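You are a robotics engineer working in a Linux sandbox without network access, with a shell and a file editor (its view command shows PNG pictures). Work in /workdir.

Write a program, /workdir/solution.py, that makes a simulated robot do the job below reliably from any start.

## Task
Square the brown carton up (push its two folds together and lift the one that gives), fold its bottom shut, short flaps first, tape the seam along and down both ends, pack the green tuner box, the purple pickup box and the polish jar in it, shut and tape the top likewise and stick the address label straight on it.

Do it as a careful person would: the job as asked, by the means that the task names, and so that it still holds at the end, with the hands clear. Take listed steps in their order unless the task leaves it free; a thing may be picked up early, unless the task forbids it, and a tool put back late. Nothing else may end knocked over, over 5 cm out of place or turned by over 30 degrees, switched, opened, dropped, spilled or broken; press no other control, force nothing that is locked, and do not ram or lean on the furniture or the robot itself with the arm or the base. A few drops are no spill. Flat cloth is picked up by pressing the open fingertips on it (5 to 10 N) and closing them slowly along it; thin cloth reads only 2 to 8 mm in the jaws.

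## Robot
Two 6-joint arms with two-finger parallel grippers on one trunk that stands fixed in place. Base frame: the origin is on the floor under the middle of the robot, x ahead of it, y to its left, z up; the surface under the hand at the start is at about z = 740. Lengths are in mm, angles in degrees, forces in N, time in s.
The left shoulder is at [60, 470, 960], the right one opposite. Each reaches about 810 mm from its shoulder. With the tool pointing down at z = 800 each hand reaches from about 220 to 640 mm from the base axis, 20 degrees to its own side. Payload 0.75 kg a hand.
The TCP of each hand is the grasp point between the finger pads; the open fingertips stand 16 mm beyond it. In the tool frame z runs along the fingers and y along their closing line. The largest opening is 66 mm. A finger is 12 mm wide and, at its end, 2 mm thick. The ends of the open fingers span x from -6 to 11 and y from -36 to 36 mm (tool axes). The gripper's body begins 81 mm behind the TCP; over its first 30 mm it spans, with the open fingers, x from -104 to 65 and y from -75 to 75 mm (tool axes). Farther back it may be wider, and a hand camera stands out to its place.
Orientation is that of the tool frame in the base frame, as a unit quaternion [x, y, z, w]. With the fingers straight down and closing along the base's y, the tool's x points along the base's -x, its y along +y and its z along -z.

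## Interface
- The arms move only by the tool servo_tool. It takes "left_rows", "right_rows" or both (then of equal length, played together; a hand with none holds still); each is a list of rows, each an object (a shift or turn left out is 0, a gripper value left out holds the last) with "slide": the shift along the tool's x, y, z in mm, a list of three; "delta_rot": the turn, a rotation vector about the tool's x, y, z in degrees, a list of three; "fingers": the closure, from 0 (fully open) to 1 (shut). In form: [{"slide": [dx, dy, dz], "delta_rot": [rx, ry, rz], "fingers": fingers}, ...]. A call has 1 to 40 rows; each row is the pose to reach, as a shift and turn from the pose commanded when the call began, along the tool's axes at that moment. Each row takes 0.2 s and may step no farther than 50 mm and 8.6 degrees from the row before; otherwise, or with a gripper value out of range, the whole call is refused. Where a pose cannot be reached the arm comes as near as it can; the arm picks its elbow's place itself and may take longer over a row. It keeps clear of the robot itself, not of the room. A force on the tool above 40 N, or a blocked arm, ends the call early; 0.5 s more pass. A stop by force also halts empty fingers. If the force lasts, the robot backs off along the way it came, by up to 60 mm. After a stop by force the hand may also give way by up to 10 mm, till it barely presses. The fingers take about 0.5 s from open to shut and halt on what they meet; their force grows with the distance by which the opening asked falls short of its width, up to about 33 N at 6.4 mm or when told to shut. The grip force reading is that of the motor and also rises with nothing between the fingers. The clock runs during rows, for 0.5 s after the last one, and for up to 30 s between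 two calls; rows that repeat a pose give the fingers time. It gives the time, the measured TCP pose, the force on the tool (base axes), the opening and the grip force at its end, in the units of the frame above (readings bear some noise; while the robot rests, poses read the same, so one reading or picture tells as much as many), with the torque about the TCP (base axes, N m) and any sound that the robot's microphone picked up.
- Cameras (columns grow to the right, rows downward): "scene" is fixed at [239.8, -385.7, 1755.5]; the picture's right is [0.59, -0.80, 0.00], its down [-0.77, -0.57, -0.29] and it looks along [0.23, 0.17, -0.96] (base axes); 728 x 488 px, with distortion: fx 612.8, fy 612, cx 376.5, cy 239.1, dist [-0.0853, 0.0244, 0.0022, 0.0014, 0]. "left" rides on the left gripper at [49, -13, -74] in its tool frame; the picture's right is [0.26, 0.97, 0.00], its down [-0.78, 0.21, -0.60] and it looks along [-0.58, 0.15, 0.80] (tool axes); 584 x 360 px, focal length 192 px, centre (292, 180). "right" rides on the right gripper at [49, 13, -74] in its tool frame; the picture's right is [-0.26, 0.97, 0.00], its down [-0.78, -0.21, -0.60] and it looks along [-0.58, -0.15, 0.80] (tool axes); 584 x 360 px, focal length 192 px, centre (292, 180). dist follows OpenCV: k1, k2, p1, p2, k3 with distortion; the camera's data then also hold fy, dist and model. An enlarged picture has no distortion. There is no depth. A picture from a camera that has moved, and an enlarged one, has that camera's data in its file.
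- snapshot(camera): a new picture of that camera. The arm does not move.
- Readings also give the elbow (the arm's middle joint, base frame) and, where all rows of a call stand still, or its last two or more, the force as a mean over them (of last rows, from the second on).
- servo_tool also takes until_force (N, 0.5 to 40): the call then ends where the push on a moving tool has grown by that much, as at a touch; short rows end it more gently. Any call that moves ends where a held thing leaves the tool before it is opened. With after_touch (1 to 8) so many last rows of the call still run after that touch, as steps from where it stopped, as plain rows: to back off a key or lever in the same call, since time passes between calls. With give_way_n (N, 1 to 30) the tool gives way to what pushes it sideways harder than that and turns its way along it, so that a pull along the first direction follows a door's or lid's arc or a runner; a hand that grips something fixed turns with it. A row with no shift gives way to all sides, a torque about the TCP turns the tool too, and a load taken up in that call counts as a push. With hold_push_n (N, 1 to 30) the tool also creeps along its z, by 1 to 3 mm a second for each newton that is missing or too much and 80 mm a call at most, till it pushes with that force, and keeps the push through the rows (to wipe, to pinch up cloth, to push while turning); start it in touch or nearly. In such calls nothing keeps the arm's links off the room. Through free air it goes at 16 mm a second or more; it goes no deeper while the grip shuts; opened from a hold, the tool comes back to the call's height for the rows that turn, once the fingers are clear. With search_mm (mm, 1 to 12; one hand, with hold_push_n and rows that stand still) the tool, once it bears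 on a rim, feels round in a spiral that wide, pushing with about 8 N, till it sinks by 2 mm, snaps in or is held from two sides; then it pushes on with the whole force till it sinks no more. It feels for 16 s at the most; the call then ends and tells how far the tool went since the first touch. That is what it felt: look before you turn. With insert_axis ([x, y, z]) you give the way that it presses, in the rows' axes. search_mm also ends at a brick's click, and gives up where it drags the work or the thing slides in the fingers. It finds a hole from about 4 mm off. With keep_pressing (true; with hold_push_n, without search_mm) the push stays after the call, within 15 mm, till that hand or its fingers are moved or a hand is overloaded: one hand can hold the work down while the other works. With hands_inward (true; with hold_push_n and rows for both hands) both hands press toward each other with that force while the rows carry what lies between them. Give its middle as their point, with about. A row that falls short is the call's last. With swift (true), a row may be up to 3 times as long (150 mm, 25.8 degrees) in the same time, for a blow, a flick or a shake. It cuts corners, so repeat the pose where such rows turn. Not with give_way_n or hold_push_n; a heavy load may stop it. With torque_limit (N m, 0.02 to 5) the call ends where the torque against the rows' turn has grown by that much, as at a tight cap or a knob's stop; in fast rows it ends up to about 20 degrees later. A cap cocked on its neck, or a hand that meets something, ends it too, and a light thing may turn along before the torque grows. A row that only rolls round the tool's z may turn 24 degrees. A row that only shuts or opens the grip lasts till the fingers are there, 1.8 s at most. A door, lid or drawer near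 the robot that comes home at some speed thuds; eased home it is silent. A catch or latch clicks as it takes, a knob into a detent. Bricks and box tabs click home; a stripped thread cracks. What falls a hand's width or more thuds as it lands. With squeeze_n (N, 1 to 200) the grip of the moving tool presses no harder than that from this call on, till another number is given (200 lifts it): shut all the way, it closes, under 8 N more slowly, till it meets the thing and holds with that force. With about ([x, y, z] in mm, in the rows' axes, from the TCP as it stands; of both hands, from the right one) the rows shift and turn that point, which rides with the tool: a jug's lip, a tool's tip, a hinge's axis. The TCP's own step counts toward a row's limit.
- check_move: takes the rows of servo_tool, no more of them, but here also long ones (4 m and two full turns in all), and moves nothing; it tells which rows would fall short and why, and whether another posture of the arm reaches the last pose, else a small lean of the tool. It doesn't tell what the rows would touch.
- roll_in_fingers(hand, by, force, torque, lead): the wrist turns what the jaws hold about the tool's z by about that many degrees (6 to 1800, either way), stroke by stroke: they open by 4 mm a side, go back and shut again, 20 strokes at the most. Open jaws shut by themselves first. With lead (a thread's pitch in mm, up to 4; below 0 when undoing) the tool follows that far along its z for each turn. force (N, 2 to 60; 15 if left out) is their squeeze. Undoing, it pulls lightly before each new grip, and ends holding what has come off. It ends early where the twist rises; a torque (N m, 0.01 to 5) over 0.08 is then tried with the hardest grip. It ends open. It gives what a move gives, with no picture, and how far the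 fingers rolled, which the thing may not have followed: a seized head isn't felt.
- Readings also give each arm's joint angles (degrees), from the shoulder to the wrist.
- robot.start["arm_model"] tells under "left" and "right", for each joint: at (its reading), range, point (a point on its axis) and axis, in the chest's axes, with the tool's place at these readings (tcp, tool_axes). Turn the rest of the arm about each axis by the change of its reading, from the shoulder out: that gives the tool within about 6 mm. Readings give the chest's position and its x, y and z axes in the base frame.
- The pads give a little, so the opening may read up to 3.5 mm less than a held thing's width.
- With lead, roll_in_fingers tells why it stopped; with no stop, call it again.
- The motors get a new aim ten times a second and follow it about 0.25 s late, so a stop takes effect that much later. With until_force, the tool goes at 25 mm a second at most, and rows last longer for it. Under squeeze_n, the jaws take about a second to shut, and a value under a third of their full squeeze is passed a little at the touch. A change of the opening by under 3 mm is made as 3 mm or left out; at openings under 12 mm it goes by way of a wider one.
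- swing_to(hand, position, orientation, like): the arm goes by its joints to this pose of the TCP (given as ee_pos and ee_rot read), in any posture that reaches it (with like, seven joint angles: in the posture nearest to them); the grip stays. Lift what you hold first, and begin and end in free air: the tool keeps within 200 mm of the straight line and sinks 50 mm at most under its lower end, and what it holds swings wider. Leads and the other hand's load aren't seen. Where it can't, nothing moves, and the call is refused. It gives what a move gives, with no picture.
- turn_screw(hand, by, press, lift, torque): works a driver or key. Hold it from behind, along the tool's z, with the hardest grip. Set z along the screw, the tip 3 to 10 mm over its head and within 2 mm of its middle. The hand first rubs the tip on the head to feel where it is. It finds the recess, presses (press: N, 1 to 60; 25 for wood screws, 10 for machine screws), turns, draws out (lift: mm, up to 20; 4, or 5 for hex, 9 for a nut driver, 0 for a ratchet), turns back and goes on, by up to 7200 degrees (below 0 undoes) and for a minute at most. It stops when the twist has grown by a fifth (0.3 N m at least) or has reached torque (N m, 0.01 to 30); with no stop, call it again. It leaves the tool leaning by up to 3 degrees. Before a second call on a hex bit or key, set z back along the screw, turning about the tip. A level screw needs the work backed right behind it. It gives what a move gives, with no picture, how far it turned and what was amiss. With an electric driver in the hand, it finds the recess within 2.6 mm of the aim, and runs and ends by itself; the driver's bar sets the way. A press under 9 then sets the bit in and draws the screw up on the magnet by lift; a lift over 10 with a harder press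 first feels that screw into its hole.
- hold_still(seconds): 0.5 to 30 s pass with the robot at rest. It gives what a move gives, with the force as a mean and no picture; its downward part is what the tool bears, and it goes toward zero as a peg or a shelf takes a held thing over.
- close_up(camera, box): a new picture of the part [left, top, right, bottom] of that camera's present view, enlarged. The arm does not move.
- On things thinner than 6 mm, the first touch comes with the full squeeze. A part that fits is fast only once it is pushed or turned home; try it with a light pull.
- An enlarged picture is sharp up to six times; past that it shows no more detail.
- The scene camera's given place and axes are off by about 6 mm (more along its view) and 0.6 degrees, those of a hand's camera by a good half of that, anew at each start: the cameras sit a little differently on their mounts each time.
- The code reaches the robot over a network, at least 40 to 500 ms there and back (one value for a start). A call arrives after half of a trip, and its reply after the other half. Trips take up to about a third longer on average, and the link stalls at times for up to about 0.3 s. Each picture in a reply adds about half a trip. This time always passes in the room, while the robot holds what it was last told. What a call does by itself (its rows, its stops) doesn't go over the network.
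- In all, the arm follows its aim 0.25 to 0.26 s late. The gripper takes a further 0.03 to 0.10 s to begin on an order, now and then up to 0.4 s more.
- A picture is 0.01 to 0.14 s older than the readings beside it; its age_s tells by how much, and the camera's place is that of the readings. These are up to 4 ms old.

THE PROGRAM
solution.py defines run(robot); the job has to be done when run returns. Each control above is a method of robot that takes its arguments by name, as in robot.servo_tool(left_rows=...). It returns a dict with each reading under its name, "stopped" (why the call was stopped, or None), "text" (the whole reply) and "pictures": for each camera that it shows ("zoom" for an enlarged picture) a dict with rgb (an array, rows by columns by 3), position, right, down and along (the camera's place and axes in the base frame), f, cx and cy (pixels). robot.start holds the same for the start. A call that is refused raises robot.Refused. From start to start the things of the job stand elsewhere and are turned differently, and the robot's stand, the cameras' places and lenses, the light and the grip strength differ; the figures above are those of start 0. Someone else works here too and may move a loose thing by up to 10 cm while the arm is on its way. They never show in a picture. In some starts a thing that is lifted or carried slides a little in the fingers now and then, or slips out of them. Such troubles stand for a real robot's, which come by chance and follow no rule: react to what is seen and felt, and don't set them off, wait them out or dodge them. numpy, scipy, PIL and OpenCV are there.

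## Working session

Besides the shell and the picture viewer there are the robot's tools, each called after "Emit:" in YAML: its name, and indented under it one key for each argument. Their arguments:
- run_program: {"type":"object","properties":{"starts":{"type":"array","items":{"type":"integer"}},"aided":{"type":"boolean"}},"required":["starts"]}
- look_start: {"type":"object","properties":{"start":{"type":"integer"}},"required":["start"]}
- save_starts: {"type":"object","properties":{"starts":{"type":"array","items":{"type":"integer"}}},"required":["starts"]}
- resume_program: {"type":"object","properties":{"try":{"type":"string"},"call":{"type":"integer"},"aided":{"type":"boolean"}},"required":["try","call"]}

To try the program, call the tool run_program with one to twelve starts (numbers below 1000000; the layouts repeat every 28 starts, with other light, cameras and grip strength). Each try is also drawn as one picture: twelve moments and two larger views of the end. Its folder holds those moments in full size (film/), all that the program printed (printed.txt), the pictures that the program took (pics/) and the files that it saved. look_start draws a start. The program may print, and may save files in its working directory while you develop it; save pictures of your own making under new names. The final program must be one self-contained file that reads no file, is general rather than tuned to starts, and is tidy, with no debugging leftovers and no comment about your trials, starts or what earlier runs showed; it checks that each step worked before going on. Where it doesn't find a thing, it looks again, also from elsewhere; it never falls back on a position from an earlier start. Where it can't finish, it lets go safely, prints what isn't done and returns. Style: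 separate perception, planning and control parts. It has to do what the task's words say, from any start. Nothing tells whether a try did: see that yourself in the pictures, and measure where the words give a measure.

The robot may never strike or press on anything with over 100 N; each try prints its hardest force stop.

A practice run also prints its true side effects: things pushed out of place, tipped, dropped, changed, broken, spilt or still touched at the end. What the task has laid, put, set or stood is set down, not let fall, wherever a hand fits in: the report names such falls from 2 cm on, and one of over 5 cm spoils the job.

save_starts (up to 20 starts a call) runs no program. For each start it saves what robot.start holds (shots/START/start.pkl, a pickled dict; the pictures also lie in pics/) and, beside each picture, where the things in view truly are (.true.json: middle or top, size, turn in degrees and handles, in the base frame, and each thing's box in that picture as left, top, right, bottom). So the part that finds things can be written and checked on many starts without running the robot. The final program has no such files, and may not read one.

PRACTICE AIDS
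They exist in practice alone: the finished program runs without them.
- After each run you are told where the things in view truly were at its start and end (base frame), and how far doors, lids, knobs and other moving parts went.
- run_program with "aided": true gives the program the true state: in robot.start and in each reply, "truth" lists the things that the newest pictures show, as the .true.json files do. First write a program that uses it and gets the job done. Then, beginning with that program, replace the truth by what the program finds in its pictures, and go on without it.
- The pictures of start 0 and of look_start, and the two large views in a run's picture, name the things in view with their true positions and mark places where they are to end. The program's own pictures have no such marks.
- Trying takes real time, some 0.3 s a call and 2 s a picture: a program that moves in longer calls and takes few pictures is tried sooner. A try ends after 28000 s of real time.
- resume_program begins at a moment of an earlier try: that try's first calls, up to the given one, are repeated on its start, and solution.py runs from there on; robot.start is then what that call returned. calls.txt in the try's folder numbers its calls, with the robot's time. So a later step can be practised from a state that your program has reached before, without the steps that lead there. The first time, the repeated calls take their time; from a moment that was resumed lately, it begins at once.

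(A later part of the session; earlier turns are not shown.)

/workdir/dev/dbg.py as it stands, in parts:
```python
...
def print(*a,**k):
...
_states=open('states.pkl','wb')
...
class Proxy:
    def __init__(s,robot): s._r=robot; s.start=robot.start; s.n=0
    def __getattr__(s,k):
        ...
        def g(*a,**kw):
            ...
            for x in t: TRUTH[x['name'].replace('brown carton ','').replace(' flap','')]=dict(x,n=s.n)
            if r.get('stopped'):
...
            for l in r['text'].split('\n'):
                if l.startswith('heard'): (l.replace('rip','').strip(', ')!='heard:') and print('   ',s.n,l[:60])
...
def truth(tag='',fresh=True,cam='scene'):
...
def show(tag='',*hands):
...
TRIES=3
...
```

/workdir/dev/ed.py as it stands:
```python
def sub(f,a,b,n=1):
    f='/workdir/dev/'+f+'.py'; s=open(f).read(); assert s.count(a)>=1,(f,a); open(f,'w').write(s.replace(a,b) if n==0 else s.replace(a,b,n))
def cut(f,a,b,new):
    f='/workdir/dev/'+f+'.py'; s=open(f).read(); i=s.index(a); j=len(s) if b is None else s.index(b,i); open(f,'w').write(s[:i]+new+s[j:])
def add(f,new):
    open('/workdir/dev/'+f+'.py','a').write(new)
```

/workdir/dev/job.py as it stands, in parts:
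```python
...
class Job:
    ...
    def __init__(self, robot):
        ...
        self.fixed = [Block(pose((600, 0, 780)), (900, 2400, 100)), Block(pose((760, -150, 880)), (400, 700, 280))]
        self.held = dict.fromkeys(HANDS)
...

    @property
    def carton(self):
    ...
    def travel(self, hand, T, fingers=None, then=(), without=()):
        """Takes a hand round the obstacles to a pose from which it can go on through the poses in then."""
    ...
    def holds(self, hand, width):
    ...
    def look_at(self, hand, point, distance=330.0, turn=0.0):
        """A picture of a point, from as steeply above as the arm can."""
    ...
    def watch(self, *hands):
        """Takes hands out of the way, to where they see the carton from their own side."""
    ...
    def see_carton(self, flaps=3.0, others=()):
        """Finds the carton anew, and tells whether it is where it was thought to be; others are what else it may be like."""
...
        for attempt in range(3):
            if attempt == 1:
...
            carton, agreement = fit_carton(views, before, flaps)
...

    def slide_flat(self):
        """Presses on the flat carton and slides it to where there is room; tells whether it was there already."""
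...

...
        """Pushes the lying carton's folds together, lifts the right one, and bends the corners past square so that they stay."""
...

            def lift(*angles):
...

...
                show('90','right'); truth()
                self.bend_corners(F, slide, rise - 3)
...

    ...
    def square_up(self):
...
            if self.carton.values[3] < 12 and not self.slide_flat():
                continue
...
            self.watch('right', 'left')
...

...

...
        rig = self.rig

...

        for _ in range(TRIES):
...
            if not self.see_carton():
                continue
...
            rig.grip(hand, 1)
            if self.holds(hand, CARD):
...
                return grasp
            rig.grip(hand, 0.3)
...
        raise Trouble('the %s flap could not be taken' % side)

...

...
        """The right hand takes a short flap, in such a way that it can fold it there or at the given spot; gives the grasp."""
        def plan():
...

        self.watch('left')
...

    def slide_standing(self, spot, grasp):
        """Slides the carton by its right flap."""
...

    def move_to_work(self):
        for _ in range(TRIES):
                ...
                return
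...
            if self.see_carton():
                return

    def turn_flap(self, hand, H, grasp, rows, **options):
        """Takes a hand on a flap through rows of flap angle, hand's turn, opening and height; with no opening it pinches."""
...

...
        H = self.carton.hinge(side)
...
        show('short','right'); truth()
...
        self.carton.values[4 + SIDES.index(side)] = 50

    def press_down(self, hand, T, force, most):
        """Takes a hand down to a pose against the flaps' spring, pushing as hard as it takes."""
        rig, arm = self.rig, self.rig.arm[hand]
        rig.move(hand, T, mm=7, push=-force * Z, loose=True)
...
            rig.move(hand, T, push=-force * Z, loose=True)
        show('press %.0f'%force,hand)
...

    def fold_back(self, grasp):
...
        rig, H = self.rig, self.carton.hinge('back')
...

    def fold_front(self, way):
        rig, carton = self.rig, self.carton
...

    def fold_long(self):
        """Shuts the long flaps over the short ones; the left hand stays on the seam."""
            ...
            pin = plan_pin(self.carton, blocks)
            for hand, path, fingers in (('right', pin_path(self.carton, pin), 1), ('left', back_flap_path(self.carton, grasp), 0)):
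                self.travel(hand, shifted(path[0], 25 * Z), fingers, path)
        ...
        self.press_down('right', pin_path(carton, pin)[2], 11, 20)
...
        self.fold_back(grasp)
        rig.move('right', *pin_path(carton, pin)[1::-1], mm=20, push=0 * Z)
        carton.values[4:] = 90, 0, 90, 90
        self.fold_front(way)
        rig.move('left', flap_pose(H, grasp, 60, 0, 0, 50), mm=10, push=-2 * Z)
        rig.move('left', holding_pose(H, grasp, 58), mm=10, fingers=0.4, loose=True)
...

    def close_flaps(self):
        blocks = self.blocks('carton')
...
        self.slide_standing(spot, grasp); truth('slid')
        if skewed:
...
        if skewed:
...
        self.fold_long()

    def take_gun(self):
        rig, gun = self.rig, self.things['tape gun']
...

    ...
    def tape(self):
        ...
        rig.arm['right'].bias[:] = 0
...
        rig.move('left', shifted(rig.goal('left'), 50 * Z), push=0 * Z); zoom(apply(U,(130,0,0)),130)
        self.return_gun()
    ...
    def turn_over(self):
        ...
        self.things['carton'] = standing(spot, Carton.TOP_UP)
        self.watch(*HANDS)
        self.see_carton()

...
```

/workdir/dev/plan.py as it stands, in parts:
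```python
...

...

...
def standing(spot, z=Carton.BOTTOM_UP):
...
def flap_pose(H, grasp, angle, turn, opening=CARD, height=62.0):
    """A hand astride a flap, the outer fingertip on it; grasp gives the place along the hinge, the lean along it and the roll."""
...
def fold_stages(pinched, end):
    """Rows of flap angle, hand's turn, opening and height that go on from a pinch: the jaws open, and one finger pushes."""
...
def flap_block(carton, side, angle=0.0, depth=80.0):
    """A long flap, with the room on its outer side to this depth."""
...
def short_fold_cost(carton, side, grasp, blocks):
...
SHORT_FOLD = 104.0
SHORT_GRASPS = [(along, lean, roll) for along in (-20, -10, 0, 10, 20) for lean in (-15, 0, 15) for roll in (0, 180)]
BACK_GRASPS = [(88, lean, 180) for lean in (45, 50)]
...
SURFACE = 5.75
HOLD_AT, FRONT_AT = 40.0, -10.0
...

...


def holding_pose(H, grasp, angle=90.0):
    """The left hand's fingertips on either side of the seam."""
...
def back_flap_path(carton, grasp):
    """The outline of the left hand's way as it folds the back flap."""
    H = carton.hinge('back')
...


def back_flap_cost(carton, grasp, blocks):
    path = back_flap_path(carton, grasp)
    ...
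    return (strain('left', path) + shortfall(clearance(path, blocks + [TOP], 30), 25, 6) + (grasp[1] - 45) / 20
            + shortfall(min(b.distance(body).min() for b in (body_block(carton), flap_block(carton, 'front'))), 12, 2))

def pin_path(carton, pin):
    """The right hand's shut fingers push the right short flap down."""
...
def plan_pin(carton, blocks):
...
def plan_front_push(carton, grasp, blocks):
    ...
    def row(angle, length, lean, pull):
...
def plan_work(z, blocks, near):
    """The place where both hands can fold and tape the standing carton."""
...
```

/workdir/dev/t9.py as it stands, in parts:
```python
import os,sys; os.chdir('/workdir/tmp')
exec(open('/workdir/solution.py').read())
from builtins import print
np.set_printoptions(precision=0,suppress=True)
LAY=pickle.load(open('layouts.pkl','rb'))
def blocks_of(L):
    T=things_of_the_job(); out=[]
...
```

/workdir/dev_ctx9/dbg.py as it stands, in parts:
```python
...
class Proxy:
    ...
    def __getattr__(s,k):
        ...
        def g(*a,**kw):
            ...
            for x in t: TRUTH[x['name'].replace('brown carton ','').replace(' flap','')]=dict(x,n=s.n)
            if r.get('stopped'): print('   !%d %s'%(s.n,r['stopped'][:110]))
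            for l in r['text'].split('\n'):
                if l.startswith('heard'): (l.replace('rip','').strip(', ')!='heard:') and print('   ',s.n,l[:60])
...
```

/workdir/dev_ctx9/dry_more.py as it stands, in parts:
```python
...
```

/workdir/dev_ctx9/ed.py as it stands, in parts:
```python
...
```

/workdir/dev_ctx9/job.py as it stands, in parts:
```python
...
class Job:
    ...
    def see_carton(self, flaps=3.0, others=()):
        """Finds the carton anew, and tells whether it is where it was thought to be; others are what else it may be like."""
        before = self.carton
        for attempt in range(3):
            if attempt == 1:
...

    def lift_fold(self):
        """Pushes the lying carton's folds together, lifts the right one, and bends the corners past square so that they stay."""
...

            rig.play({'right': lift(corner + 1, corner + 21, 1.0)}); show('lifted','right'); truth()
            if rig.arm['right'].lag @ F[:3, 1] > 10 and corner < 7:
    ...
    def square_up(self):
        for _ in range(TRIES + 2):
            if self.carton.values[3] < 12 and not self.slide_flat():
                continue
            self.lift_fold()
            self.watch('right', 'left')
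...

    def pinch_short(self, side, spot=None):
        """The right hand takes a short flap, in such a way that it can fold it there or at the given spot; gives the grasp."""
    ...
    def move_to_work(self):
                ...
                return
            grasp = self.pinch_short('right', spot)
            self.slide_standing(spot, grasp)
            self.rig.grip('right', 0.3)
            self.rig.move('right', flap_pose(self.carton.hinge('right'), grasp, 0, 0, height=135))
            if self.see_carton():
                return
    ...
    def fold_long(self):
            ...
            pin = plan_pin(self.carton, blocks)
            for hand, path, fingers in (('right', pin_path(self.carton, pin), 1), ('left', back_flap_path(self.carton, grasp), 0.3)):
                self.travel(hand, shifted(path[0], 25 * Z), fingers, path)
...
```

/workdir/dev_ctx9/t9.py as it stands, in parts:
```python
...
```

View /workdir/tmp/m.jpg

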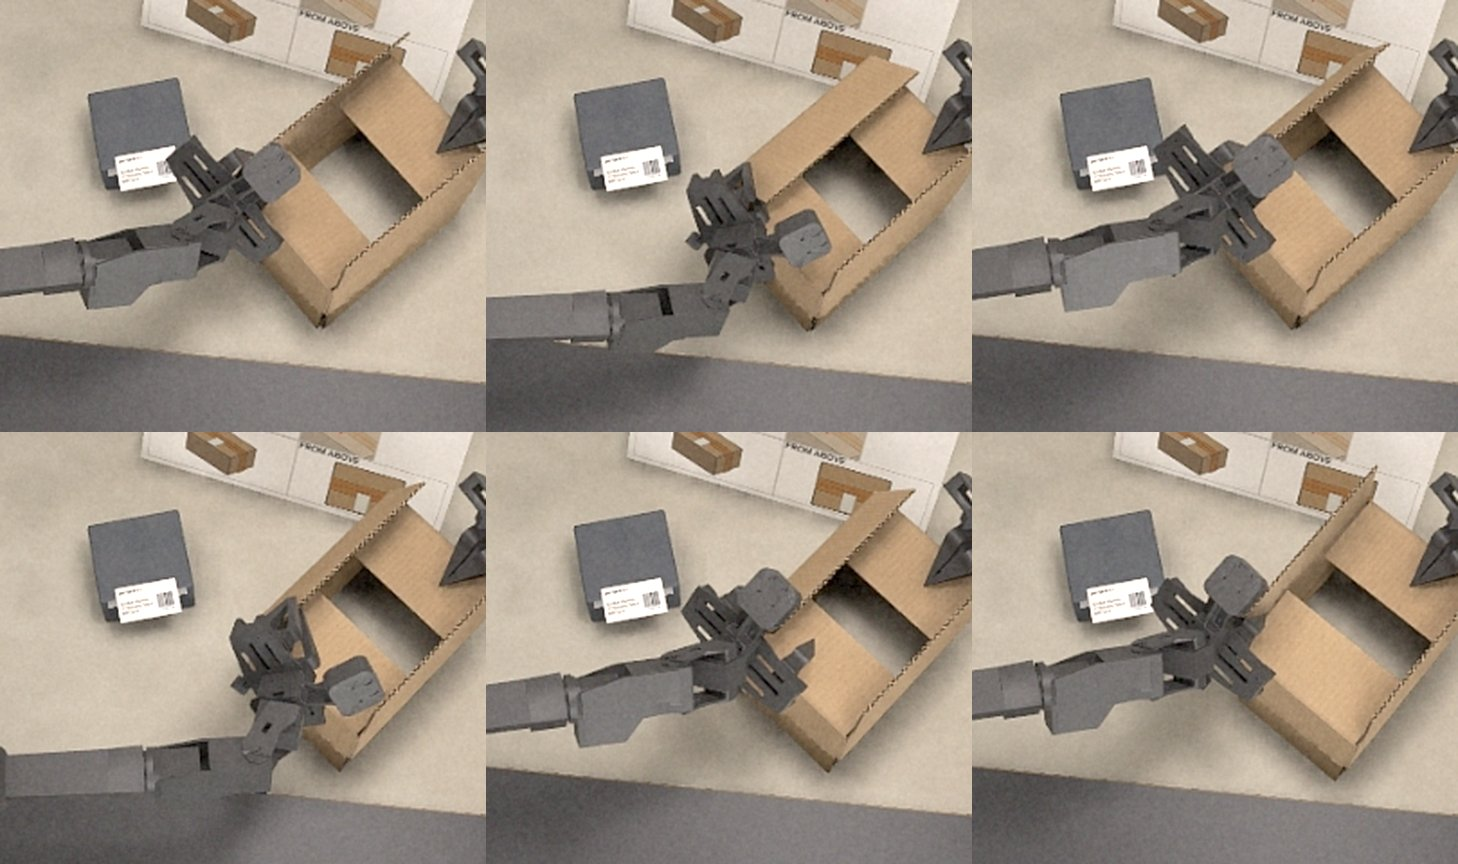

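```bash
cd /workdir; cat > tmp/ed1.py <<'E'
exec(open('/workdir/dev/ed.py').read())
sub('plan','OVERBENT = 150.0','OVERBENT = 134.0')
sub('plan','PINCH_FOLD = 56.0\n','LEVERED = 56.0\nFLATTENING = [(67, 48, 34, 46), (68, 38, 34, 46), (69, 28, 38, 46), (71, 19, 48, 46), (74, 11, 58, 46), (78, 4, 62, 47), (83, -2, 62, 47), (88, -8, 62, 47)]\n')
cut('plan','def lever_pose','def holding_pose','''def lever_pose(H, grasp, turn, opening=66.0, height=-9.0):
    """A hand astride a long flap, its inner fingertip on the short flap."""
    return flap_pose(H @ pose((0, 60.5, height)), grasp, 0, turn, -opening, 0)


''')
cut('plan','    return ([flap_pose(H, grasp, 0, 0, height=105), lever','def back_flap_cost','''    return ([flap_pose(H, grasp, 0, 0, height=105)] + [lever_pose(H, grasp, turn) for turn in (0, LEVERED / 2, LEVERED)]
            + [flap_pose(H, grasp, *row) for row in FLATTENING[::3]] + [flap_pose(H, grasp, 90, 0, 0, 47), holding_pose(H, grasp)])


''')
sub('job',"        self.held = dict.fromkeys(HANDS)\n","        self.held = dict.fromkeys(HANDS)\n        self.busy = []\n")
sub('job',"""                self.watch(*HANDS)
            views = [self.look_at(h, before.frame[:3, 3], 450) if attempt == 2 else self.sight.view(h) for h in HANDS] + [self.sight.view('scene')]""",
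"""                self.watch(*free)
            views = [self.look_at(h, before.frame[:3, 3], 450) if attempt == 2 and h in free else self.sight.view(h) for h in HANDS]
            views += [self.sight.view('scene')]""")
sub('job',"        before = self.carton\n        for attempt","        before, free = self.carton, [h for h in HANDS if h not in self.busy]\n        for attempt")
sub('job',"def lift_fold(self):","def lift_fold(self, force):")
cut('job',"            rig.play({'right': lift(corner + 1, corner + 21, 1.0)})","                show('90'","""            squeeze = np.outer(np.interp(np.arange(30), (0, 5, 12, 29), (0, force, force, 0)), F[:3, 1])
            rig.play({'right': lift(corner + 1, corner + 30.5, 1.0), 'left': [rig.goal('left')]}, push={'right': squeeze, 'left': -squeeze}); show('lifted'); truth()
            if rig.arm['right'].lag @ F[:3, 1] > 13.5 and corner < 7:
                rig.play({'right': lift(corner + 30, corner, -2.0)})
            elif not rig.play({'right': lift(min(corner + 32, 90), 91, 2.0)})['stopped']:
""")
sub('job',"""        for _ in range(TRIES + 2):
            if self.carton.values[3] < 12 and not self.slide_flat():
                continue
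            self.lift_fold()""","""        for attempt in range(TRIES + 2):
            if self.carton.values[3] < 12 and not self.slide_flat():
                continue
            self.lift_fold(min(3 + 3 * attempt, 12))""")
cut('job','    def pinch_short','    def move_to_work','''    def take_flap(self, hand, side, plan):
        """A hand pinches an upright flap; plan gives the grasp and poses that are to follow. Gives the grasp."""
        rig = self.rig

        def on_it(height):
            angle = self.carton.values[4 + SIDES.index(side)]
            return flap_pose(self.carton.hinge(side), grasp, angle, angle, height=height)

        for _ in range(TRIES):
            grasp, then = plan()
            self.travel(hand, on_it(135), 0.3, then)
            if not self.see_carton():
                continue
            rig.move(hand, on_it(105), on_it(62), mm=12)
            rig.grip(hand, 1)
            if self.holds(hand, CARD):
                self.busy.append(hand)
                return grasp
            rig.grip(hand, 0.3)
            rig.move(hand, on_it(135))
        raise Trouble('the %s flap could not be taken' % side)

    def leave_flap(self, hand):
        self.rig.grip(hand, 0.3, push={hand: 0 * Z})
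        self.rig.move(hand, shifted(self.rig.goal(hand), 75 * Z))
        self.busy.remove(hand)

    def take_short(self, side, spot=None, blocks=()):
        """The right hand takes a short flap, in such a way that it can fold it there or at the given spot; gives the grasp."""
        def plan():
            there, H = standing(spot, self.carton.z) if spot else self.carton, self.carton.hinge(side)
            grasp = best(SHORT_GRASPS, lambda g: short_fold_cost(there, side, g, self.blocks('carton') + list(blocks))
                         + strain('right', [flap_pose(H, g, 0, 0, height=135)]), 'fold a short flap', 8)
            return grasp, [flap_pose(there.hinge(side), grasp, a, a) for a in (0, 48)]

        self.watch('left')
        return self.take_flap('right', side, plan)

    def slide_standing(self, spot, grasp):
        """Slides the carton by its right flap."""
        H = standing(spot, self.carton.z).hinge('right')
        self.rig.move('right', flap_pose(self.carton.hinge('right'), grasp, 0, 0), flap_pose(H, grasp, 0, 0), mm=6, deg=2)
        B = H @ inv(self.carton.hinge('right')) @ self.carton.base
        self.carton.values[:3] = *B[:2, 3], heading(B[:, 0])

    def pull_square(self, there, grasp):
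        """The left hand takes the back flap and, against the right one, pulls the corners square."""
        path = back_flap_path(there, grasp)
        self.take_flap('left', 'back', lambda: (grasp, path))
        pull = 3 * there.frame[:3, 0]
        self.rig.both(flap_pose(there.hinge('back'), grasp, 0, 0), self.rig.goal('right'), mm=5, deg=2, push={'left': pull, 'right': -pull}, loose=True)
        self.things['carton'] = there; show('square'); truth()

''')
sub('job',"""            grasp = self.pinch_short('right', spot)
            self.slide_standing(spot, grasp)
            self.rig.grip('right', 0.3)
            self.rig.move('right', flap_pose(self.carton.hinge('right'), grasp, 0, 0, height=135))
""","""            self.slide_standing(spot, self.take_short('right', spot))
            self.leave_flap('right')
""")
cut('job','    def fold_short','    def fold_front','''    def fold_short(self, side, grasp):
        """Bends a pinched short flap in, and pushes it on so far that it stays bent."""
        H = self.carton.hinge(side)
        self.turn_flap('right', H, grasp, [(a, a, CARD, 62) for a in np.linspace(0, 48, 9)] + fold_stages(48, SHORT_FOLD), push={'right': 0 * Z})
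        show('short','right'); truth()
        self.rig.move('right', *(shifted(flap_pose(H, grasp, 90, 0, 56, 58), z * Z) for z in (0, 115)), mm=20)
        self.busy.remove('right')
        self.carton.values[4 + SIDES.index(side)] = 50

    def press_down(self, hand, T, force, most):
        """Takes a hand down to a pose against the flaps' spring, pushing as hard as it takes."""
        rig, arm = self.rig, self.rig.arm[hand]
        rig.move(hand, T, mm=7, push=-force * Z, loose=True)
        while arm.lag[2] < -3.5 and force < most:
            force = min(force + 3, most)
            rig.move(hand, T, push=-force * Z, loose=True)
        show('press %.0f'%force,hand)
        return force

    def fold_back(self, grasp):
        """The left hand's inner finger holds the left short flap down while the outer one bends the back flap over it and presses it flat."""
        rig, H = self.rig, self.carton.hinge('back')
        rig.move('left', flap_pose(H, grasp, 0, 0, height=105), flap_pose(H, grasp, 0, 0, height=60), lever_pose(H, grasp, 0, height=40), mm=15)
        force = self.press_down('left', lever_pose(H, grasp, 0), 11, 20); truth('low')
        rows = [(turn, 66) for turn in np.linspace(0, LEVERED, 13)[1:]] + [(LEVERED, opening) for opening in (58, 50, 42, 34)]
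        rig.play({'left': [lever_pose(H, grasp, *row) for row in rows]}, {'left': [1 - row[1] / 66 for row in rows]},
                 push={'left': -(force + 3) * Z}, loose=True); show('levered','left'); truth()
        self.turn_flap('left', H, grasp, FLATTENING, push={'left': -13 * Z}); show('88','left'); truth()
        self.press_down('left', flap_pose(H, grasp, 90, -9, 62, 47), 13, 19)
        self.turn_flap('left', H, grasp, [(90, -9, opening, 47) for opening in (54, 45, 36, 26, 16)] + [(90, -4, 0, 47), (90, 0, 0, 47)])
        self.press_down('left', flap_pose(H, grasp, 90, 0, 0, 47), 19, 22); truth('back')

''')
sub('job',"back_flap_path(self.carton, grasp), 0.3)):","back_flap_path(self.carton, grasp), 0)):")
sub('job',"        self.fold_back(grasp)\n","        self.busy.append('left')\n        self.fold_back(grasp)\n")
sub('job',"flap_pose(H, grasp, 60, 0, 0, 58), mm=10","flap_pose(H, grasp, 60, 0, 0, 50), mm=10")
cut('job','    def close_flaps','    def take_gun','''    def close_flaps(self):
        blocks = self.blocks('carton')
        spot = plan_work(self.carton.z, blocks, self.carton.values[:2])
        there, skewed = standing(spot, self.carton.z), self.carton.z == Carton.BOTTOM_UP
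        back = best(BACK_GRASPS, lambda g: back_flap_cost(there, g, blocks), 'fold the back flap', 12)
        left = arm_blocks('left', posture('left', flap_pose(there.hinge('back'), back, 0, 0)))[2:]
        grasp = self.take_short('right', spot, left * skewed)
        self.slide_standing(spot, grasp); truth('slid')
        if skewed:
            self.pull_square(there, back)
        self.fold_short('right', grasp)
        if skewed:
            self.leave_flap('left')
        self.fold_short('left', self.take_short('left'))
        self.fold_long()

''')
sub('job',"        rig.move('left', shifted(rig.goal('left'), 50 * Z), push=0 * Z); zoom","        self.busy.remove('left')\n        rig.move('left', shifted(rig.goal('left'), 50 * Z), push=0 * Z); zoom")
sub('dbg',"            if r.get('stopped'): print('   !%d %s'%(s.n,r['stopped'][:110]))\n","""            if r.get('stopped'):
                print('   !%d %s'%(s.n,r['stopped'][:80]))
                if 'force' in r['stopped']:
                    STOPS_SEEN.append(s.n)
                    if len([n for n in STOPS_SEEN if n>s.n-12])==2: raise Trouble('dev: force stops')
""")
sub('dbg',"class Proxy:","STOPS_SEEN=[]\nclass Proxy:")
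E
python3 tmp/ed1.py; ./mk.py close_flaps,tape,wipe_tail,turn_over,move_to_work,pack,close_flaps,tape,wipe_tail,label @56_32:stand_up; ./dry.py 4 | cut -c1-600; sed -n '144,148p' runs/056_start32/calls.txt | cut -c1-100
```

```text
resume /workdir/runs/056_start32 state n 146 first call 1 2.2 s servo_tool
dry ok 4 t=666 cpu 23 plan work (440, -160, 44) 2.2 plan (88, 45, 180) (-83, 30, -10, 30, 180) (-60, 52, 180) plan 60 (55, -68, 5.75) [130, 40, 0] plan (420, -130, 20) {'left': (20, 35, 180), 'right': (50, 20, 0)} plan work (420, -200, 37) 3.5 plan pack polis 0,0,26 9,49,-87 0.1 plan pack green 0,0,26 -26,0,-97 0.1 plan pack purpl 0,0,26 -50,0,-87 0.1 plan work (420, -200, 37) 3.4 plan (88, 45, 180) (-83, 40, 0, 42, 180) (-60, 52, 180) plan 60 (80, -68, 5.75) [140, 30, 0] plan label (0, -20, 90) 12 [34, 0] 14,-6,4
144 258.1 s snapshot
145 258.2 s snapshot
146 258.4 s snapshot
147 263.4 s servo_tool
148 267.9 s servo_tool
```

```bash
cd /workdir; python3 dev/t9.py "
for z in (Carton.BOTTOM_UP,Carton.TOP_UP):
  c=standing((440,-160,44),z)
  for g in BACK_GRASPS+[(88,55,180),(94,45,180)]:
    path=back_flap_path(c,g)
    print(g,[int(ease('left',[T])) for T in path],[int(min(b.distance(apply(T,BODY)).min() for b in (body_block(c),flap_block(c,'front')))) for T in path[:-1]],int(clearance(path,[TOP],30)))
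"
```

```text
(88, 45, 180) [40, 23, 32, 23, 24, 32, 28, 26, 23] [127, 51, 35, -1, 3, 9, 26, 50] 172
(88, 50, 180) [31, 15, 34, 26, 27, 33, 20, 18, 26] [125, 51, 38, -1, 5, 15, 27, 51] 169
(88, 55, 180) [22, 9, 30, 29, 29, 28, 14, 12, 20] [122, 51, 43, -1, 5, 22, 30, 53] 164
(94, 45, 180) [39, 22, 33, 24, 25, 33, 27, 25, 23] [129, 57, 36, -1, 5, 13, 28, 51] 172
(88, 45, 180) [26, 12, 25, 16, 16, 26, 17, 15, 18] [127, 51, 35, -1, 3, 9, 26, 50] 89
(88, 50, 180) [18, 7, 27, 18, 19, 27, 11, 9, 18] [125, 51, 38, -1, 5, 15, 27, 51] 86
(88, 55, 180) [10, 6, 28, 20, 20, 25, 9, 8, 13] [122, 51, 43, -1, 5, 22, 30, 53] 81
(94, 45, 180) [25, 11, 26, 17, 17, 27, 16, 14, 18] [129, 57, 36, -1, 5, 13, 28, 51] 89
```

Emit:
resume_program:
  try: "056_start32"
  call: 146
  aided: true

```text
start 32: the program ran to its end; ended at 360 s after 64 calls; force stops 3, the hardest at 44 N; side effects: parts carton back bottom is still touched; pc pickup is still touched; pc tuners is still touched; pc polish is still touched; parts carton left bottom is still touched; parts carton front bottom is still touched; picture: runs/058_start32/film.png
truly, at the start (base frame, mm): brown carton middle [445.0, -115.0, 742.0], turned -90.0 degrees; green tuner box middle [444.0, 108.0, 757.0], turned 102.0 degrees; brown carton inside top [400.0, -115.0, 828.0], turned -90.0 degrees; purple pickup box middle [332.0, 126.0, 759.0], turned 155.0 degrees; polish jar middle [353.0, 249.0, 761.0], turned -56.0 degrees; address label middle [516.0, 125.0, 815.0], turned -90.0 degrees; brown carton front bottom flap middle [351.0, -115.0, 742.0], turned to 0.0 degrees (shut 90.0, open 0.0); brown carton left bottom flap middle [355.0, -80.0, 749.0], turned to 0.0 degrees (shut 90.0, open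 0.0); brown carton left wall middle [445.0, -80.0, 749.0], turned to 2.0 degrees (shut 90.0, open 0.0); brown carton back bottom flap middle [351.0, -285.0, 752.0], turned to 0.0 degrees (shut 90.0, open 0.0); brown carton back wall middle [445.0, -285.0, 752.0], turned to 178.0 degrees (shut 90.0, open 0.0); brown carton front top flap middle [539.0, -115.0, 742.0], turned to 0.0 degrees (shut 90.0, open 0.0); brown carton left top flap middle [535.0, -80.0, 749.0], turned to 0.0 degrees (shut 90.0, open 0.0); brown carton back top flap middle [539.0, -285.0, 752.0], turned to 0.0 degrees (shut 90.0, open 0.0); label feeder middle [576.0, 125.0, 777.0], turned -90.0 degrees; leaflet middle [784.0, -200.0, 873.0], turned -90.0 degrees
truly, at the end (base frame, mm): brown carton middle [320.0, -234.0, 877.0], turned -41.0 degrees; green tuner box middle [-4.0, 83.0, 850.0], turned -1.0 degrees; brown carton inside top [377.0, -169.0, 921.0], turned -41.0 degrees; purple pickup box middle [4.0, -83.0, 852.0], turned -179.0 degrees; polish jar middle [3.0, 1.0, 854.0], turned -56.0 degrees; address label middle [516.0, 125.0, 815.0], turned -90.0 degrees; brown carton right bottom flap middle [450.0, -228.0, 943.0], turned to 62.3 degrees (shut 90.0, open 0.0); brown carton back bottom flap middle [454.0, -111.0, 969.0], turned to -11.2 degrees (shut 90.0, open 0.0); brown carton back wall middle [449.0, -118.0, 876.0], turned to 97.0 degrees (shut 90.0, open 0.0); brown carton right wall middle [476.0, -256.0, 877.0], turned to 83.0 degrees (shut 90.0, open 0.0); brown carton front bottom flap middle [318.0, -236.0, 970.0], turned to -3.8 degrees (shut 90.0, open 0.0); brown carton left bottom flap middle [313.0, -117.0, 954.0], turned to 43.3 degrees (shut 90.0, open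 0.0); brown carton left wall middle [293.0, -95.0, 876.0], turned to 82.9 degrees (shut 90.0, open 0.0); brown carton right top flap middle [476.0, -257.0, 787.0], turned to 0.0 degrees (shut 90.0, open 0.0); brown carton back top flap middle [453.0, -114.0, 783.0], turned to -7.2 degrees (shut 90.0, open 0.0); brown carton front top flap middle [321.0, -233.0, 783.0], turned to 1.6 degrees (shut 90.0, open 0.0)
truly, parts that move: brown carton front bottom flap turns from 90 (shut) to 0 (open) degrees: 0 at the start, -4 to 2.4 on the way, -3.8 at the end; brown carton left bottom flap turns from 90 (shut) to 0 (open) degrees: 0 at the start, -0.6 to 79.8 on the way, 43.3 at the end; brown carton left wall turns from 90 (shut) to 0 (open) degrees: 2 at the start, 2 to 135 on the way, 82.9 at the end; brown carton back bottom flap turns from 90 (shut) to 0 (open) degrees: 0 at the start, -11.8 to 11.8 on the way, -11.2 at the end; brown carton back wall turns from 90 (shut) to 0 (open) degrees: 178 at the start, 45 to 178 on the way, 97 at the end; brown carton front top flap turns from 90 (shut) to 0 (open) degrees: 0 at the start, 0 to 18.3 on the way, 1.6 at the end; brown carton left top flap turns from 90 (shut) to 0 (open) degrees: 0 at the start, -1.8 to 1.4 on the way, 1.4 at the end; brown carton back top flap turns from 90 (shut) to 0 (open) degrees: 0 at the start, -12.5 to 1.5 on the way, -7.2 at the end
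FAILED close_flaps Trouble('dev: force stops')
```

```bash
cd /workdir; cut -c1-140 runs/058_start32/log.txt
```

```text
plan work (440, -160, 44) 2.2
   see #151 0.87 388,-199,48,80,-1,1,-1,-1 err 3,-8,-1,0
     ~ slid C 350,-239,877 y-29.0 t90; wall 73; Blrfb 0,0,1,-1; Tlrfb -,0,3,0
   see #159 0.82 416,-185,60,74,-1,2,-1,-4 err 3,-9,-1,0
[square] #162 t=285 | L 444,-42,996 lag 2,0,1 F 8,-12,-1 w 2 | R 539,-234,988 lag 0,1,0 F -14,-4,-5 w 2
     ~  C 371,-214,878 y-45.0 t90; wall 89; Blrfb 0,0,1,0; Tlrfb -1,0,3,1
[short] #164 t=290 | R 481,-172,920 lag 0,0,-6 F 2,3,9 w 56
     ~  C 369,-209,877 y-45.0 t90; wall 88; Blrfb 0,98,1,0; Tlrfb -1,0,3,1
   see #173 0.88 434,-153,43,86,2,0,48,0 err 4,-8,-2,0
[short] #176 t=309 | R 427,-104,936 lag 1,-6,-22 F 8,9,28 w 57
     ~  C 389,-238,879 y-49.0 t90; wall 86; Blrfb 16,49,0,0; Tlrfb -1,-,4,1
   see #183 0.66 0.66 461,-198,40,85,50,-1,50,-1 err 3,-8,0,-1
   see #188 0.63 0.63 463,-196,39,86,50,-3,50,0 err 5,-6,-1,0
plan (88, 50, 180) (-83, 40, -10, 36, 180) (-45, 45, 180)
[press 11] #190 t=329 | R 482,-288,916 lag 2,3,3 F 7,0,15 w 0
   !192 stopped in row 6 (left hand): the force on the tool passed its limit at 40 N (th
[press 11] #192 t=333 | L 478,-98,1001 lag 0,0,0 F 0,1,0 w 66
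     ~ low C 385,-249,875 y-47.0 t90; wall 87; Blrfb 26,106,0,-1; Tlrfb -1,0,9,-1
[levered] #194 t=337 | L 452,-109,983 lag -13,-10,-45 F -3,16,23 w 39
     ~  C 372,-242,872 y-33.0 t89; wall 90; Blrfb 79,105,-1,11; Tlrfb -,0,17,-1
[88] #196 t=340 | L 432,-121,972 lag -8,-11,-28 F 6,-5,15 w 64
     ~  C 369,-250,872 y-32.0 t89; wall 89; Blrfb 53,102,-1,-4; Tlrfb -,0,17,-4
[press 19] #200 t=343 | L 432,-121,973 lag -8,-11,-30 F 12,-14,21 w 64
[press 22] #203 t=346 | L 438,-111,969 lag 8,-3,-31 F -9,12,28 w 5
     ~ back C 313,-238,877 y-42.0 t90; wall 83; Blrfb 43,62,-3,-11; Tlrfb -,0,6,-12
   !208 stopped in row 21 (right hand): the force on the tool passed its limit at 44 N (
   !209 stopped in row 6 (right hand): the force on the tool passed its limit at 43 N (t
FAILED close_flaps #209 Trouble('dev: force stops') g:2173 < drive:290 < _d:2248 < play:267 < move:306
     ~ end C 320,-234,877 y-41.0 t90; wall 83; Blrfb 43,62,-3,-11; Tlrfb 1,0,1,-7
[end] #210 t=358 | L 443,-107,969 lag 3,-6,-31 F 2,-3,4 w 4 | R 443,-220,966 lag 0,0,0 F -4,0,0 w 0
```

```bash
cd /workdir; python3 dev/t9.py "
def pth(c,g,T):
    H=c.hinge('back')
    return [flap_pose(H,g,0,0,height=135),lever_pose(H,(150,)+g[1:],0,height=66),lever_pose(H,g,0),lever_pose(H,g,T),lever_pose(H,g,T,36),flap_pose(H,g,69,28,38,44),flap_pose(H,g,90,-9,62,44),holding_pose(H,g)]
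for z in (Carton.BOTTOM_UP,Carton.TOP_UP):
  c=standing((440,-160,44),z)
  for g,T in [((88,45,180),50),((88,45,180),46),((88,40,180),50),((88,45,0),54),((88,40,0),54),((88,35,0),54)]:
    path=pth(c,g,T)
    print(g,T,[int(ease('left',[T])) for T in path],int(ease('left',path)),[int(min(b.distance(apply(T,BODY)).min() for b in (body_block(c),flap_block(c,'front')))) for T in path[:-1]],int(clearance(path,[TOP],30)))
"
```

```text
(88, 45, 180) 50 [39, 28, 23, 25, 23, 30, 23, 23] 10 [146, 119, 51, 11, -1, 9, 42] 168
(88, 45, 180) 46 [39, 28, 23, 27, 25, 30, 23, 23] 13 [146, 119, 51, 19, 7, 9, 42] 173
(88, 40, 180) 50 [30, 36, 31, 22, 20, 27, 32, 18] 10 [149, 117, 52, 11, -2, 5, 43] 172
(88, 45, 0) 54 [7, 21, 21, 26, 24, 31, 20, 23] 7 [143, 120, 55, 8, 8, 16, 40] 158
(88, 40, 0) 54 [5, 16, 15, 22, 20, 28, 15, 17] 5 [147, 117, 57, 4, 1, 10, 40] 162
(88, 35, 0) 54 [4, 12, 11, 18, 16, 22, 12, 13] 4 [150, 115, 58, 6, -5, 7, 41] 166
(88, 45, 180) 50 [31, 15, 12, 18, 16, 23, 12, 18] 12 [146, 119, 51, 11, -1, 9, 42] 85
(88, 45, 180) 46 [31, 15, 12, 20, 17, 23, 12, 18] 12 [146, 119, 51, 19, 7, 9, 42] 90
(88, 40, 180) 50 [38, 23, 20, 15, 13, 21, 20, 15] 10 [149, 117, 52, 11, -2, 5, 43] 89
(88, 45, 0) 54 [11, 14, 11, 18, 16, 24, 10, 19] 10 [143, 120, 55, 8, 8, 16, 40] 75
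(88, 40, 0) 54 [8, 21, 18, 15, 13, 22, 17, 17] 8 [147, 117, 57, 4, 1, 10, 40] 79
(88, 35, 0) 54 [6, 17, 15, 11, 9, 20, 12, 13] 6 [150, 115, 58, 6, -5, 7, 41] 83
```

```bash
cd /workdir; cat > tmp/ed1.py <<'E'
exec(open('/workdir/dev/ed.py').read())
cut('plan','LEVERED = 56','SURFACE =','''LEVERED = 46.0
FLATTENING = [(66, 40, 36, 38), (67, 32, 36, 38), (68, 24, 38, 38), (70, 16, 50, 38), (73, 9, 60, 38), (78, 3, 64, 39), (83, -3, 64, 39), (88, -8, 64, 40)]
''')
cut('plan','def lever_pose','def holding_pose','''def lever_pose(H, grasp, turn, opening=66.0):
    """A hand astride the back flap, its inner fingertip on the left short flap."""
    return flap_pose(H @ pose((0, 60.5, -9)), grasp, 0, turn, -opening, 0)


def left_push(H, grasp, angle):
    """The inner fingertip on the outside of the left short flap, while the outer one passes outside the back flap."""
    radius, a = np.interp(angle, (0, 45, 65), (62, 42, 35)), np.radians(angle)
    aside = np.interp(angle, (60, 90), (-8, 0))
    return lever_pose(H @ pose((0, aside, radius * np.cos(a) + 6)), (122.5 - radius * np.sin(a), *grasp[1:]), 0)


''')
cut('plan','    return ([flap_pose(H, grasp, 0, 0, height=105)] + [lever','def back_flap_cost','''    return ([flap_pose(H, grasp, 0, 0)] + [left_push(H, grasp, a) for a in (-25, 100)] + [lever_pose(H, grasp, turn) for turn in (LEVERED / 2, LEVERED)]
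            + [flap_pose(H, grasp, *row) for row in FLATTENING[::3]] + [flap_pose(H, grasp, 90, 0, 0, 40), holding_pose(H, grasp)])


''')
sub('plan',"flap_block(carton, 'front'))), 12, 2))","flap_block(carton, 'front'))), 6, 0))")
cut('job','    def pull_square','    def move_to_work','''    def pull_square(self, there, grasp):
        """The left hand takes the back flap and, against the right one, pulls the corners square."""
        path = back_flap_path(there, grasp)
        self.take_flap('left', 'back', lambda: (grasp, path))
        pull = 3 * there.frame[:3, 0] * (there.z == Carton.BOTTOM_UP)
        self.rig.both(path[0], self.rig.goal('right'), mm=5, deg=2, push={'left': pull, 'right': -pull}, loose=True)
        self.things['carton'] = there; show('square'); truth()

''')
cut('job','    def fold_short','    def press_down','''    def fold_right(self, grasp):
        """Bends the pinched right flap in, and pushes it on so far that it stays bent."""
        H = self.carton.hinge('right')
        self.turn_flap('right', H, grasp, [(a, a, CARD, 62) for a in np.linspace(0, 48, 9)] + fold_stages(48, SHORT_FOLD), push={'right': 0 * Z})
        show('short','right'); truth()
        self.rig.move('right', *(shifted(flap_pose(H, grasp, 90, 0, 56, 58), z * Z) for z in (0, 115)), mm=20)
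        self.busy.remove('right')
        self.carton.values[6] = 50

''')
cut('job','    def fold_back','    def fold_front','''    def fold_left(self, grasp):
        """The left hand's inner finger pushes the left flap in and down; gives the force that it takes."""
        rig = self.rig
        self.travel('left', shifted(left_push(self.carton.hinge('back'), grasp, -25), 55 * Z), 0, back_flap_path(self.carton, grasp)[1:])
        self.see_carton()
        H, angles = self.carton.hinge('back'), np.arange(-20, 97, 5.0)
        rig.move('left', left_push(H, grasp, -25), mm=15)
        forces = [np.interp(a, (20, 50, 75, 100), (0, 3, 8, 11)) * -Z - np.interp(a, (0, 15, 50, 80), (0, 1.5, 1.5, 0)) * H[:3, 0] for a in angles]
        rig.play({'left': [left_push(H, grasp, a) for a in angles]}, push={'left': forces})
        return self.press_down('left', lever_pose(H, grasp, 0), 11, 20)

    def fold_back(self, grasp, force):
        """The inner finger holds the left flap down while the outer one bends the back flap over it and presses that flat."""
        rig, H = self.rig, self.carton.hinge('back'); truth('low')
        rows = [(turn, 66) for turn in np.linspace(0, LEVERED, 11)[1:]] + [(LEVERED, opening) for opening in (58, 50, 43, 36)]
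        rig.play({'left': [lever_pose(H, grasp, *row) for row in rows]}, {'left': [1 - row[1] / 66 for row in rows]},
                 push={'left': -(force + 4) * Z}, loose=True); show('levered','left'); truth()
        self.turn_flap('left', H, grasp, FLATTENING, push={'left': -15 * Z}); show('88','left'); truth()
        self.press_down('left', flap_pose(H, grasp, 90, -9, 64, 40), 15, 21)
        self.turn_flap('left', H, grasp, [(90, -9, opening, 40) for opening in (55, 46, 36, 26, 16)] + [(90, -4, 0, 40), (90, 0, 0, 40)])
        self.press_down('left', flap_pose(H, grasp, 90, 0, 0, 40), 20, 23); truth('back')

''')
cut('job','    def fold_long','    def take_gun','''    def hold_seam(self, grasp):
        """While the right hand holds the front flap, the left one moves on to the seam and takes both flaps over."""
        rig, H = self.rig, self.carton.hinge('back')
        rig.move('left', flap_pose(H, grasp, 56, 0, 0, 43), mm=8, push=-2 * Z)
        rig.move('left', holding_pose(H, grasp, 54), mm=10, fingers=0.4, loose=True)
        rig.play({'left': [holding_pose(H, grasp, a) for a in (62, 70, 77, 83, 88)]}, push={'left': -9 * Z}, loose=True)
        self.press_down('left', holding_pose(H, grasp), 19, 19)
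        rig.move('right', shifted(rig.goal('right'), 70 * Z), push=0 * Z, mm=20); show('hold','left')

    def close_flaps(self):
        """Folds the short flaps and then the long ones; the left hand stays on the seam."""
        rig, blocks = self.rig, self.blocks('carton')
        spot = plan_work(self.carton.z, blocks, self.carton.values[:2])
        there = standing(spot, self.carton.z)
        back, pin = best(BACK_GRASPS, lambda g: back_flap_cost(there, g, blocks), 'fold the back flap', 12), plan_pin(there, blocks)
        front, pinning = plan_front_push(there, back, blocks), pin_path(there, pin)
        print('plan',back,pin,front)
        grasp = self.take_short('right', spot, arm_blocks('left', posture('left', back_flap_path(there, back)[0]))[2:])
        self.slide_standing(spot, grasp); truth('slid')
        self.pull_square(there, back)
        self.fold_right(grasp)
        self.travel('right', shifted(pinning[0], 25 * Z), 1, pinning)
        rig.move('right', *pinning[:2], mm=15, push=0 * Z)
        self.press_down('right', pinning[2], 11, 20)
        self.carton.values[6] = 100
        self.leave_flap('left')
        self.busy += HANDS
        self.fold_back(back, self.fold_left(back))
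        rig.move('right', *pinning[1::-1], mm=20, push=0 * Z)
        self.busy.remove('right')
        self.carton.values[4:] = 90, 0, 90, 90
        self.fold_front(front)
        self.hold_seam(back)
        self.carton.values[4:] = 90

''')
E
python3 tmp/ed1.py; ./mk.py close_flaps,tape,wipe_tail,turn_over,move_to_work,pack,close_flaps,tape,wipe_tail,label @56_32:stand_up; ./dry.py 4 | cut -c1-600
```

```text
resume /workdir/runs/056_start32 state n 146 first call 1 2.2 s servo_tool
dry ok 4 t=632 cpu 21 plan work (440, -160, 44) 0.3 plan (88, 45, 180) (-83, 30, -10, 30, 180) (-60, 52, 180) plan 60 (55, -68, 5.75) [130, 40, 0] plan (420, -130, 20) {'left': (20, 35, 180), 'right': (50, 20, 0)} plan work (440, -180, 51) 1.6 plan pack polis 0,0,26 9,49,-87 0.1 plan pack green 0,0,26 -26,0,-97 0.1 plan pack purpl 0,0,26 -50,0,-87 0.1 plan work (440, -180, 51) 1.5 plan (88, 45, 180) (-83, 40, 0, 42, 180) (-60, 52, 180) plan 60 (55, -68, 5.75) [130, 40, 0] plan label (0, 0, 90) 12 [26, 14] 14,-6,4
```

Emit:
resume_program:
  try: "056_start32"
  call: 146
  aided: true

```text
start 32: the program ran to its end; ended at 344 s after 52 calls; force stops 2, the hardest at 53 N; side effects: parts carton back bottom is still touched; parts carton front bottom is still touched; pc pickup is still touched; pc tuners is still touched; pc polish is still touched; picture: runs/059_start32/film.png
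truly, at the start (base frame, mm): brown carton middle [445.0, -115.0, 742.0], turned -90.0 degrees; green tuner box middle [444.0, 108.0, 757.0], turned 102.0 degrees; brown carton inside top [400.0, -115.0, 828.0], turned -90.0 degrees; purple pickup box middle [332.0, 126.0, 759.0], turned 155.0 degrees; polish jar middle [353.0, 249.0, 761.0], turned -56.0 degrees; address label middle [516.0, 125.0, 815.0], turned -90.0 degrees; brown carton front bottom flap middle [351.0, -115.0, 742.0], turned to 0.0 degrees (shut 90.0, open 0.0); brown carton left bottom flap middle [355.0, -80.0, 749.0], turned to 0.0 degrees (shut 90.0, open 0.0); brown carton left wall middle [445.0, -80.0, 749.0], turned to 2.0 degrees (shut 90.0, open 0.0); brown carton back bottom flap middle [351.0, -285.0, 752.0], turned to 0.0 degrees (shut 90.0, open 0.0); brown carton back wall middle [445.0, -285.0, 752.0], turned to 178.0 degrees (shut 90.0, open 0.0); brown carton front top flap middle [539.0, -115.0, 742.0], turned to 0.0 degrees (shut 90.0, open 0.0); brown carton left top flap middle [535.0, -80.0, 749.0], turned to 0.0 degrees (shut 90.0, open 0.0); brown carton back top flap middle [539.0, -285.0, 752.0], turned to 0.0 degrees (shut 90.0, open 0.0); label feeder middle [576.0, 125.0, 777.0], turned -90.0 degrees; leaflet middle [784.0, -200.0, 873.0], turned -90.0 degrees
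truly, at the end (base frame, mm): brown carton middle [353.0, -240.0, 876.0], turned -41.0 degrees; green tuner box middle [-4.0, 83.0, 850.0], turned -1.0 degrees; brown carton inside top [410.0, -175.0, 920.0], turned -41.0 degrees; purple pickup box middle [3.0, -83.0, 852.0], turned -179.0 degrees; polish jar middle [3.0, 2.0, 854.0], turned -56.0 degrees; address label middle [516.0, 125.0, 815.0], turned -90.0 degrees; brown carton front bottom flap middle [355.0, -237.0, 970.0], turned to 4.8 degrees (shut 90.0, open 0.0); brown carton right bottom flap middle [474.0, -230.0, 944.0], turned to 60.8 degrees (shut 90.0, open 0.0); brown carton back bottom flap middle [468.0, -111.0, 969.0], turned to 1.8 degrees (shut 90.0, open 0.0); brown carton left bottom flap middle [349.0, -121.0, 939.0], turned to 68.0 degrees (shut 90.0, open 0.0); brown carton left wall middle [319.0, -95.0, 876.0], turned to 89.4 degrees (shut 90.0, open 0.0); brown carton back wall middle [469.0, -111.0, 876.0], turned to 90.6 degrees (shut 90.0, open 0.0); brown carton right wall middle [502.0, -256.0, 876.0], turned to 89.4 degrees (shut 90.0, open 0.0); brown carton left top flap middle [319.0, -94.0, 786.0], turned to -1.3 degrees (shut 90.0, open 0.0); brown carton back top flap middle [473.0, -105.0, 782.0], turned to -9.2 degrees (shut 90.0, open 0.0); brown carton front top flap middle [356.0, -236.0, 782.0], turned to 6.3 degrees (shut 90.0, open 0.0)
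truly, parts that move: brown carton front bottom flap turns from 90 (shut) to 0 (open) degrees: 0 at the start, 0 to 4.9 on the way, 4.8 at the end; brown carton left bottom flap turns from 90 (shut) to 0 (open) degrees: 0 at the start, 0 to 128 on the way, 68 at the end; brown carton left wall turns from 90 (shut) to 0 (open) degrees: 2 at the start, 2 to 89.6 on the way, 89.4 at the end; brown carton back bottom flap turns from 90 (shut) to 0 (open) degrees: 0 at the start, -1.9 to 46.1 on the way, 1.8 at the end; brown carton back wall turns from 90 (shut) to 0 (open) degrees: 178 at the start, 90.4 to 178 on the way, 90.6 at the end; brown carton front top flap turns from 90 (shut) to 0 (open) degrees: 0 at the start, 0 to 10.9 on the way, 6.3 at the end; brown carton left top flap turns from 90 (shut) to 0 (open) degrees: 0 at the start, -1.4 to 0 on the way, -1.3 at the end; brown carton back top flap turns from 90 (shut) to 0 (open) degrees: 0 at the start, -12.4 to 1.2 on the way, -9.2 at the end
FAILED close_flaps Trouble('dev: force stops')
```

```bash
cd /workdir; cut -c1-140 runs/059_start32/log.txt
```

```text
plan work (440, -160, 44) 0.3
plan (88, 45, 180) (-83, 30, -10, 30, 180) (-60, 52, 180)
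   see #151 0.86 388,-198,48,80,0,1,-1,-1 err 3,-8,-1,0
     ~ slid C 352,-239,877 y-29.0 t90; wall 74; Blrfb 0,0,1,-1; Tlrfb -,0,3,0
   see #159 0.86 417,-184,60,74,-1,2,0,-3 err 4,-9,-1,0
[square] #162 t=285 | L 445,-42,996 lag 2,0,1 F 10,-15,1 w 2 | R 540,-234,989 lag 0,0,0 F -4,-1,1 w 2
     ~  C 372,-213,877 y-45.0 t90; wall 89; Blrfb 0,0,1,0; Tlrfb -1,0,3,1
[short] #164 t=290 | R 481,-172,920 lag 0,0,-6 F 2,3,9 w 56
     ~  C 370,-210,877 y-45.0 t90; wall 88; Blrfb 0,98,1,0; Tlrfb -1,0,3,1
[press 11] #169 t=301 | R 475,-243,921 lag 1,3,-2 F 8,-1,18 w 0
   see #175 0.88 437,-153,44,87,1,1,100,0 err 5,-9,-1,0
[press 17] #180 t=316 | L 425,-48,909 lag 2,-7,17 F 9,-9,16 w 66
     ~ low C 366,-203,876 y-45.0 t90; wall 87; Blrfb 128,101,0,0; Tlrfb -1,0,5,0
[levered] #182 t=320 | L 417,-60,943 lag -9,-13,-6 F -3,21,25 w 36
     ~  C 366,-204,876 y-45.0 t90; wall 87; Blrfb 102,101,0,44; Tlrfb -1,0,5,0
[88] #184 t=322 | L 405,-72,954 lag -10,-14,-12 F 4,2,19 w 65
     ~  C 366,-212,876 y-43.0 t90; wall 87; Blrfb 102,101,0,43; Tlrfb -1,0,8,0
[press 21] #188 t=324 | L 404,-72,955 lag -9,-14,-13 F 5,-2,25 w 65
   !189 stopped in row 7 (left hand): the force on the tool passed its limit at 40 N (th
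[press 23] #191 t=329 | L 414,-63,951 lag 3,-3,-14 F 5,-2,24 w 3
     ~ back C 356,-237,875 y-40.0 t90; wall 87; Blrfb 68,97,0,3; Tlrfb -1,0,10,-
   !197 stopped in row 21 (right hand): the force on the tool passed its limit at 53 N (
FAILED close_flaps #197 Trouble('dev: force stops') g:2181 < drive:290 < _d:2256 < play:267 < fold_front:1931
     ~ end C 353,-240,876 y-41.0 t90; wall 89; Blrfb 68,60,4,1; Tlrfb -1,0,6,-9
[end] #198 t=339 | L 410,-66,951 lag 6,0,-13 F 4,-4,21 w 3 | R 362,-239,1010 lag -5,-6,-22 F 7,1,31 w 0
```

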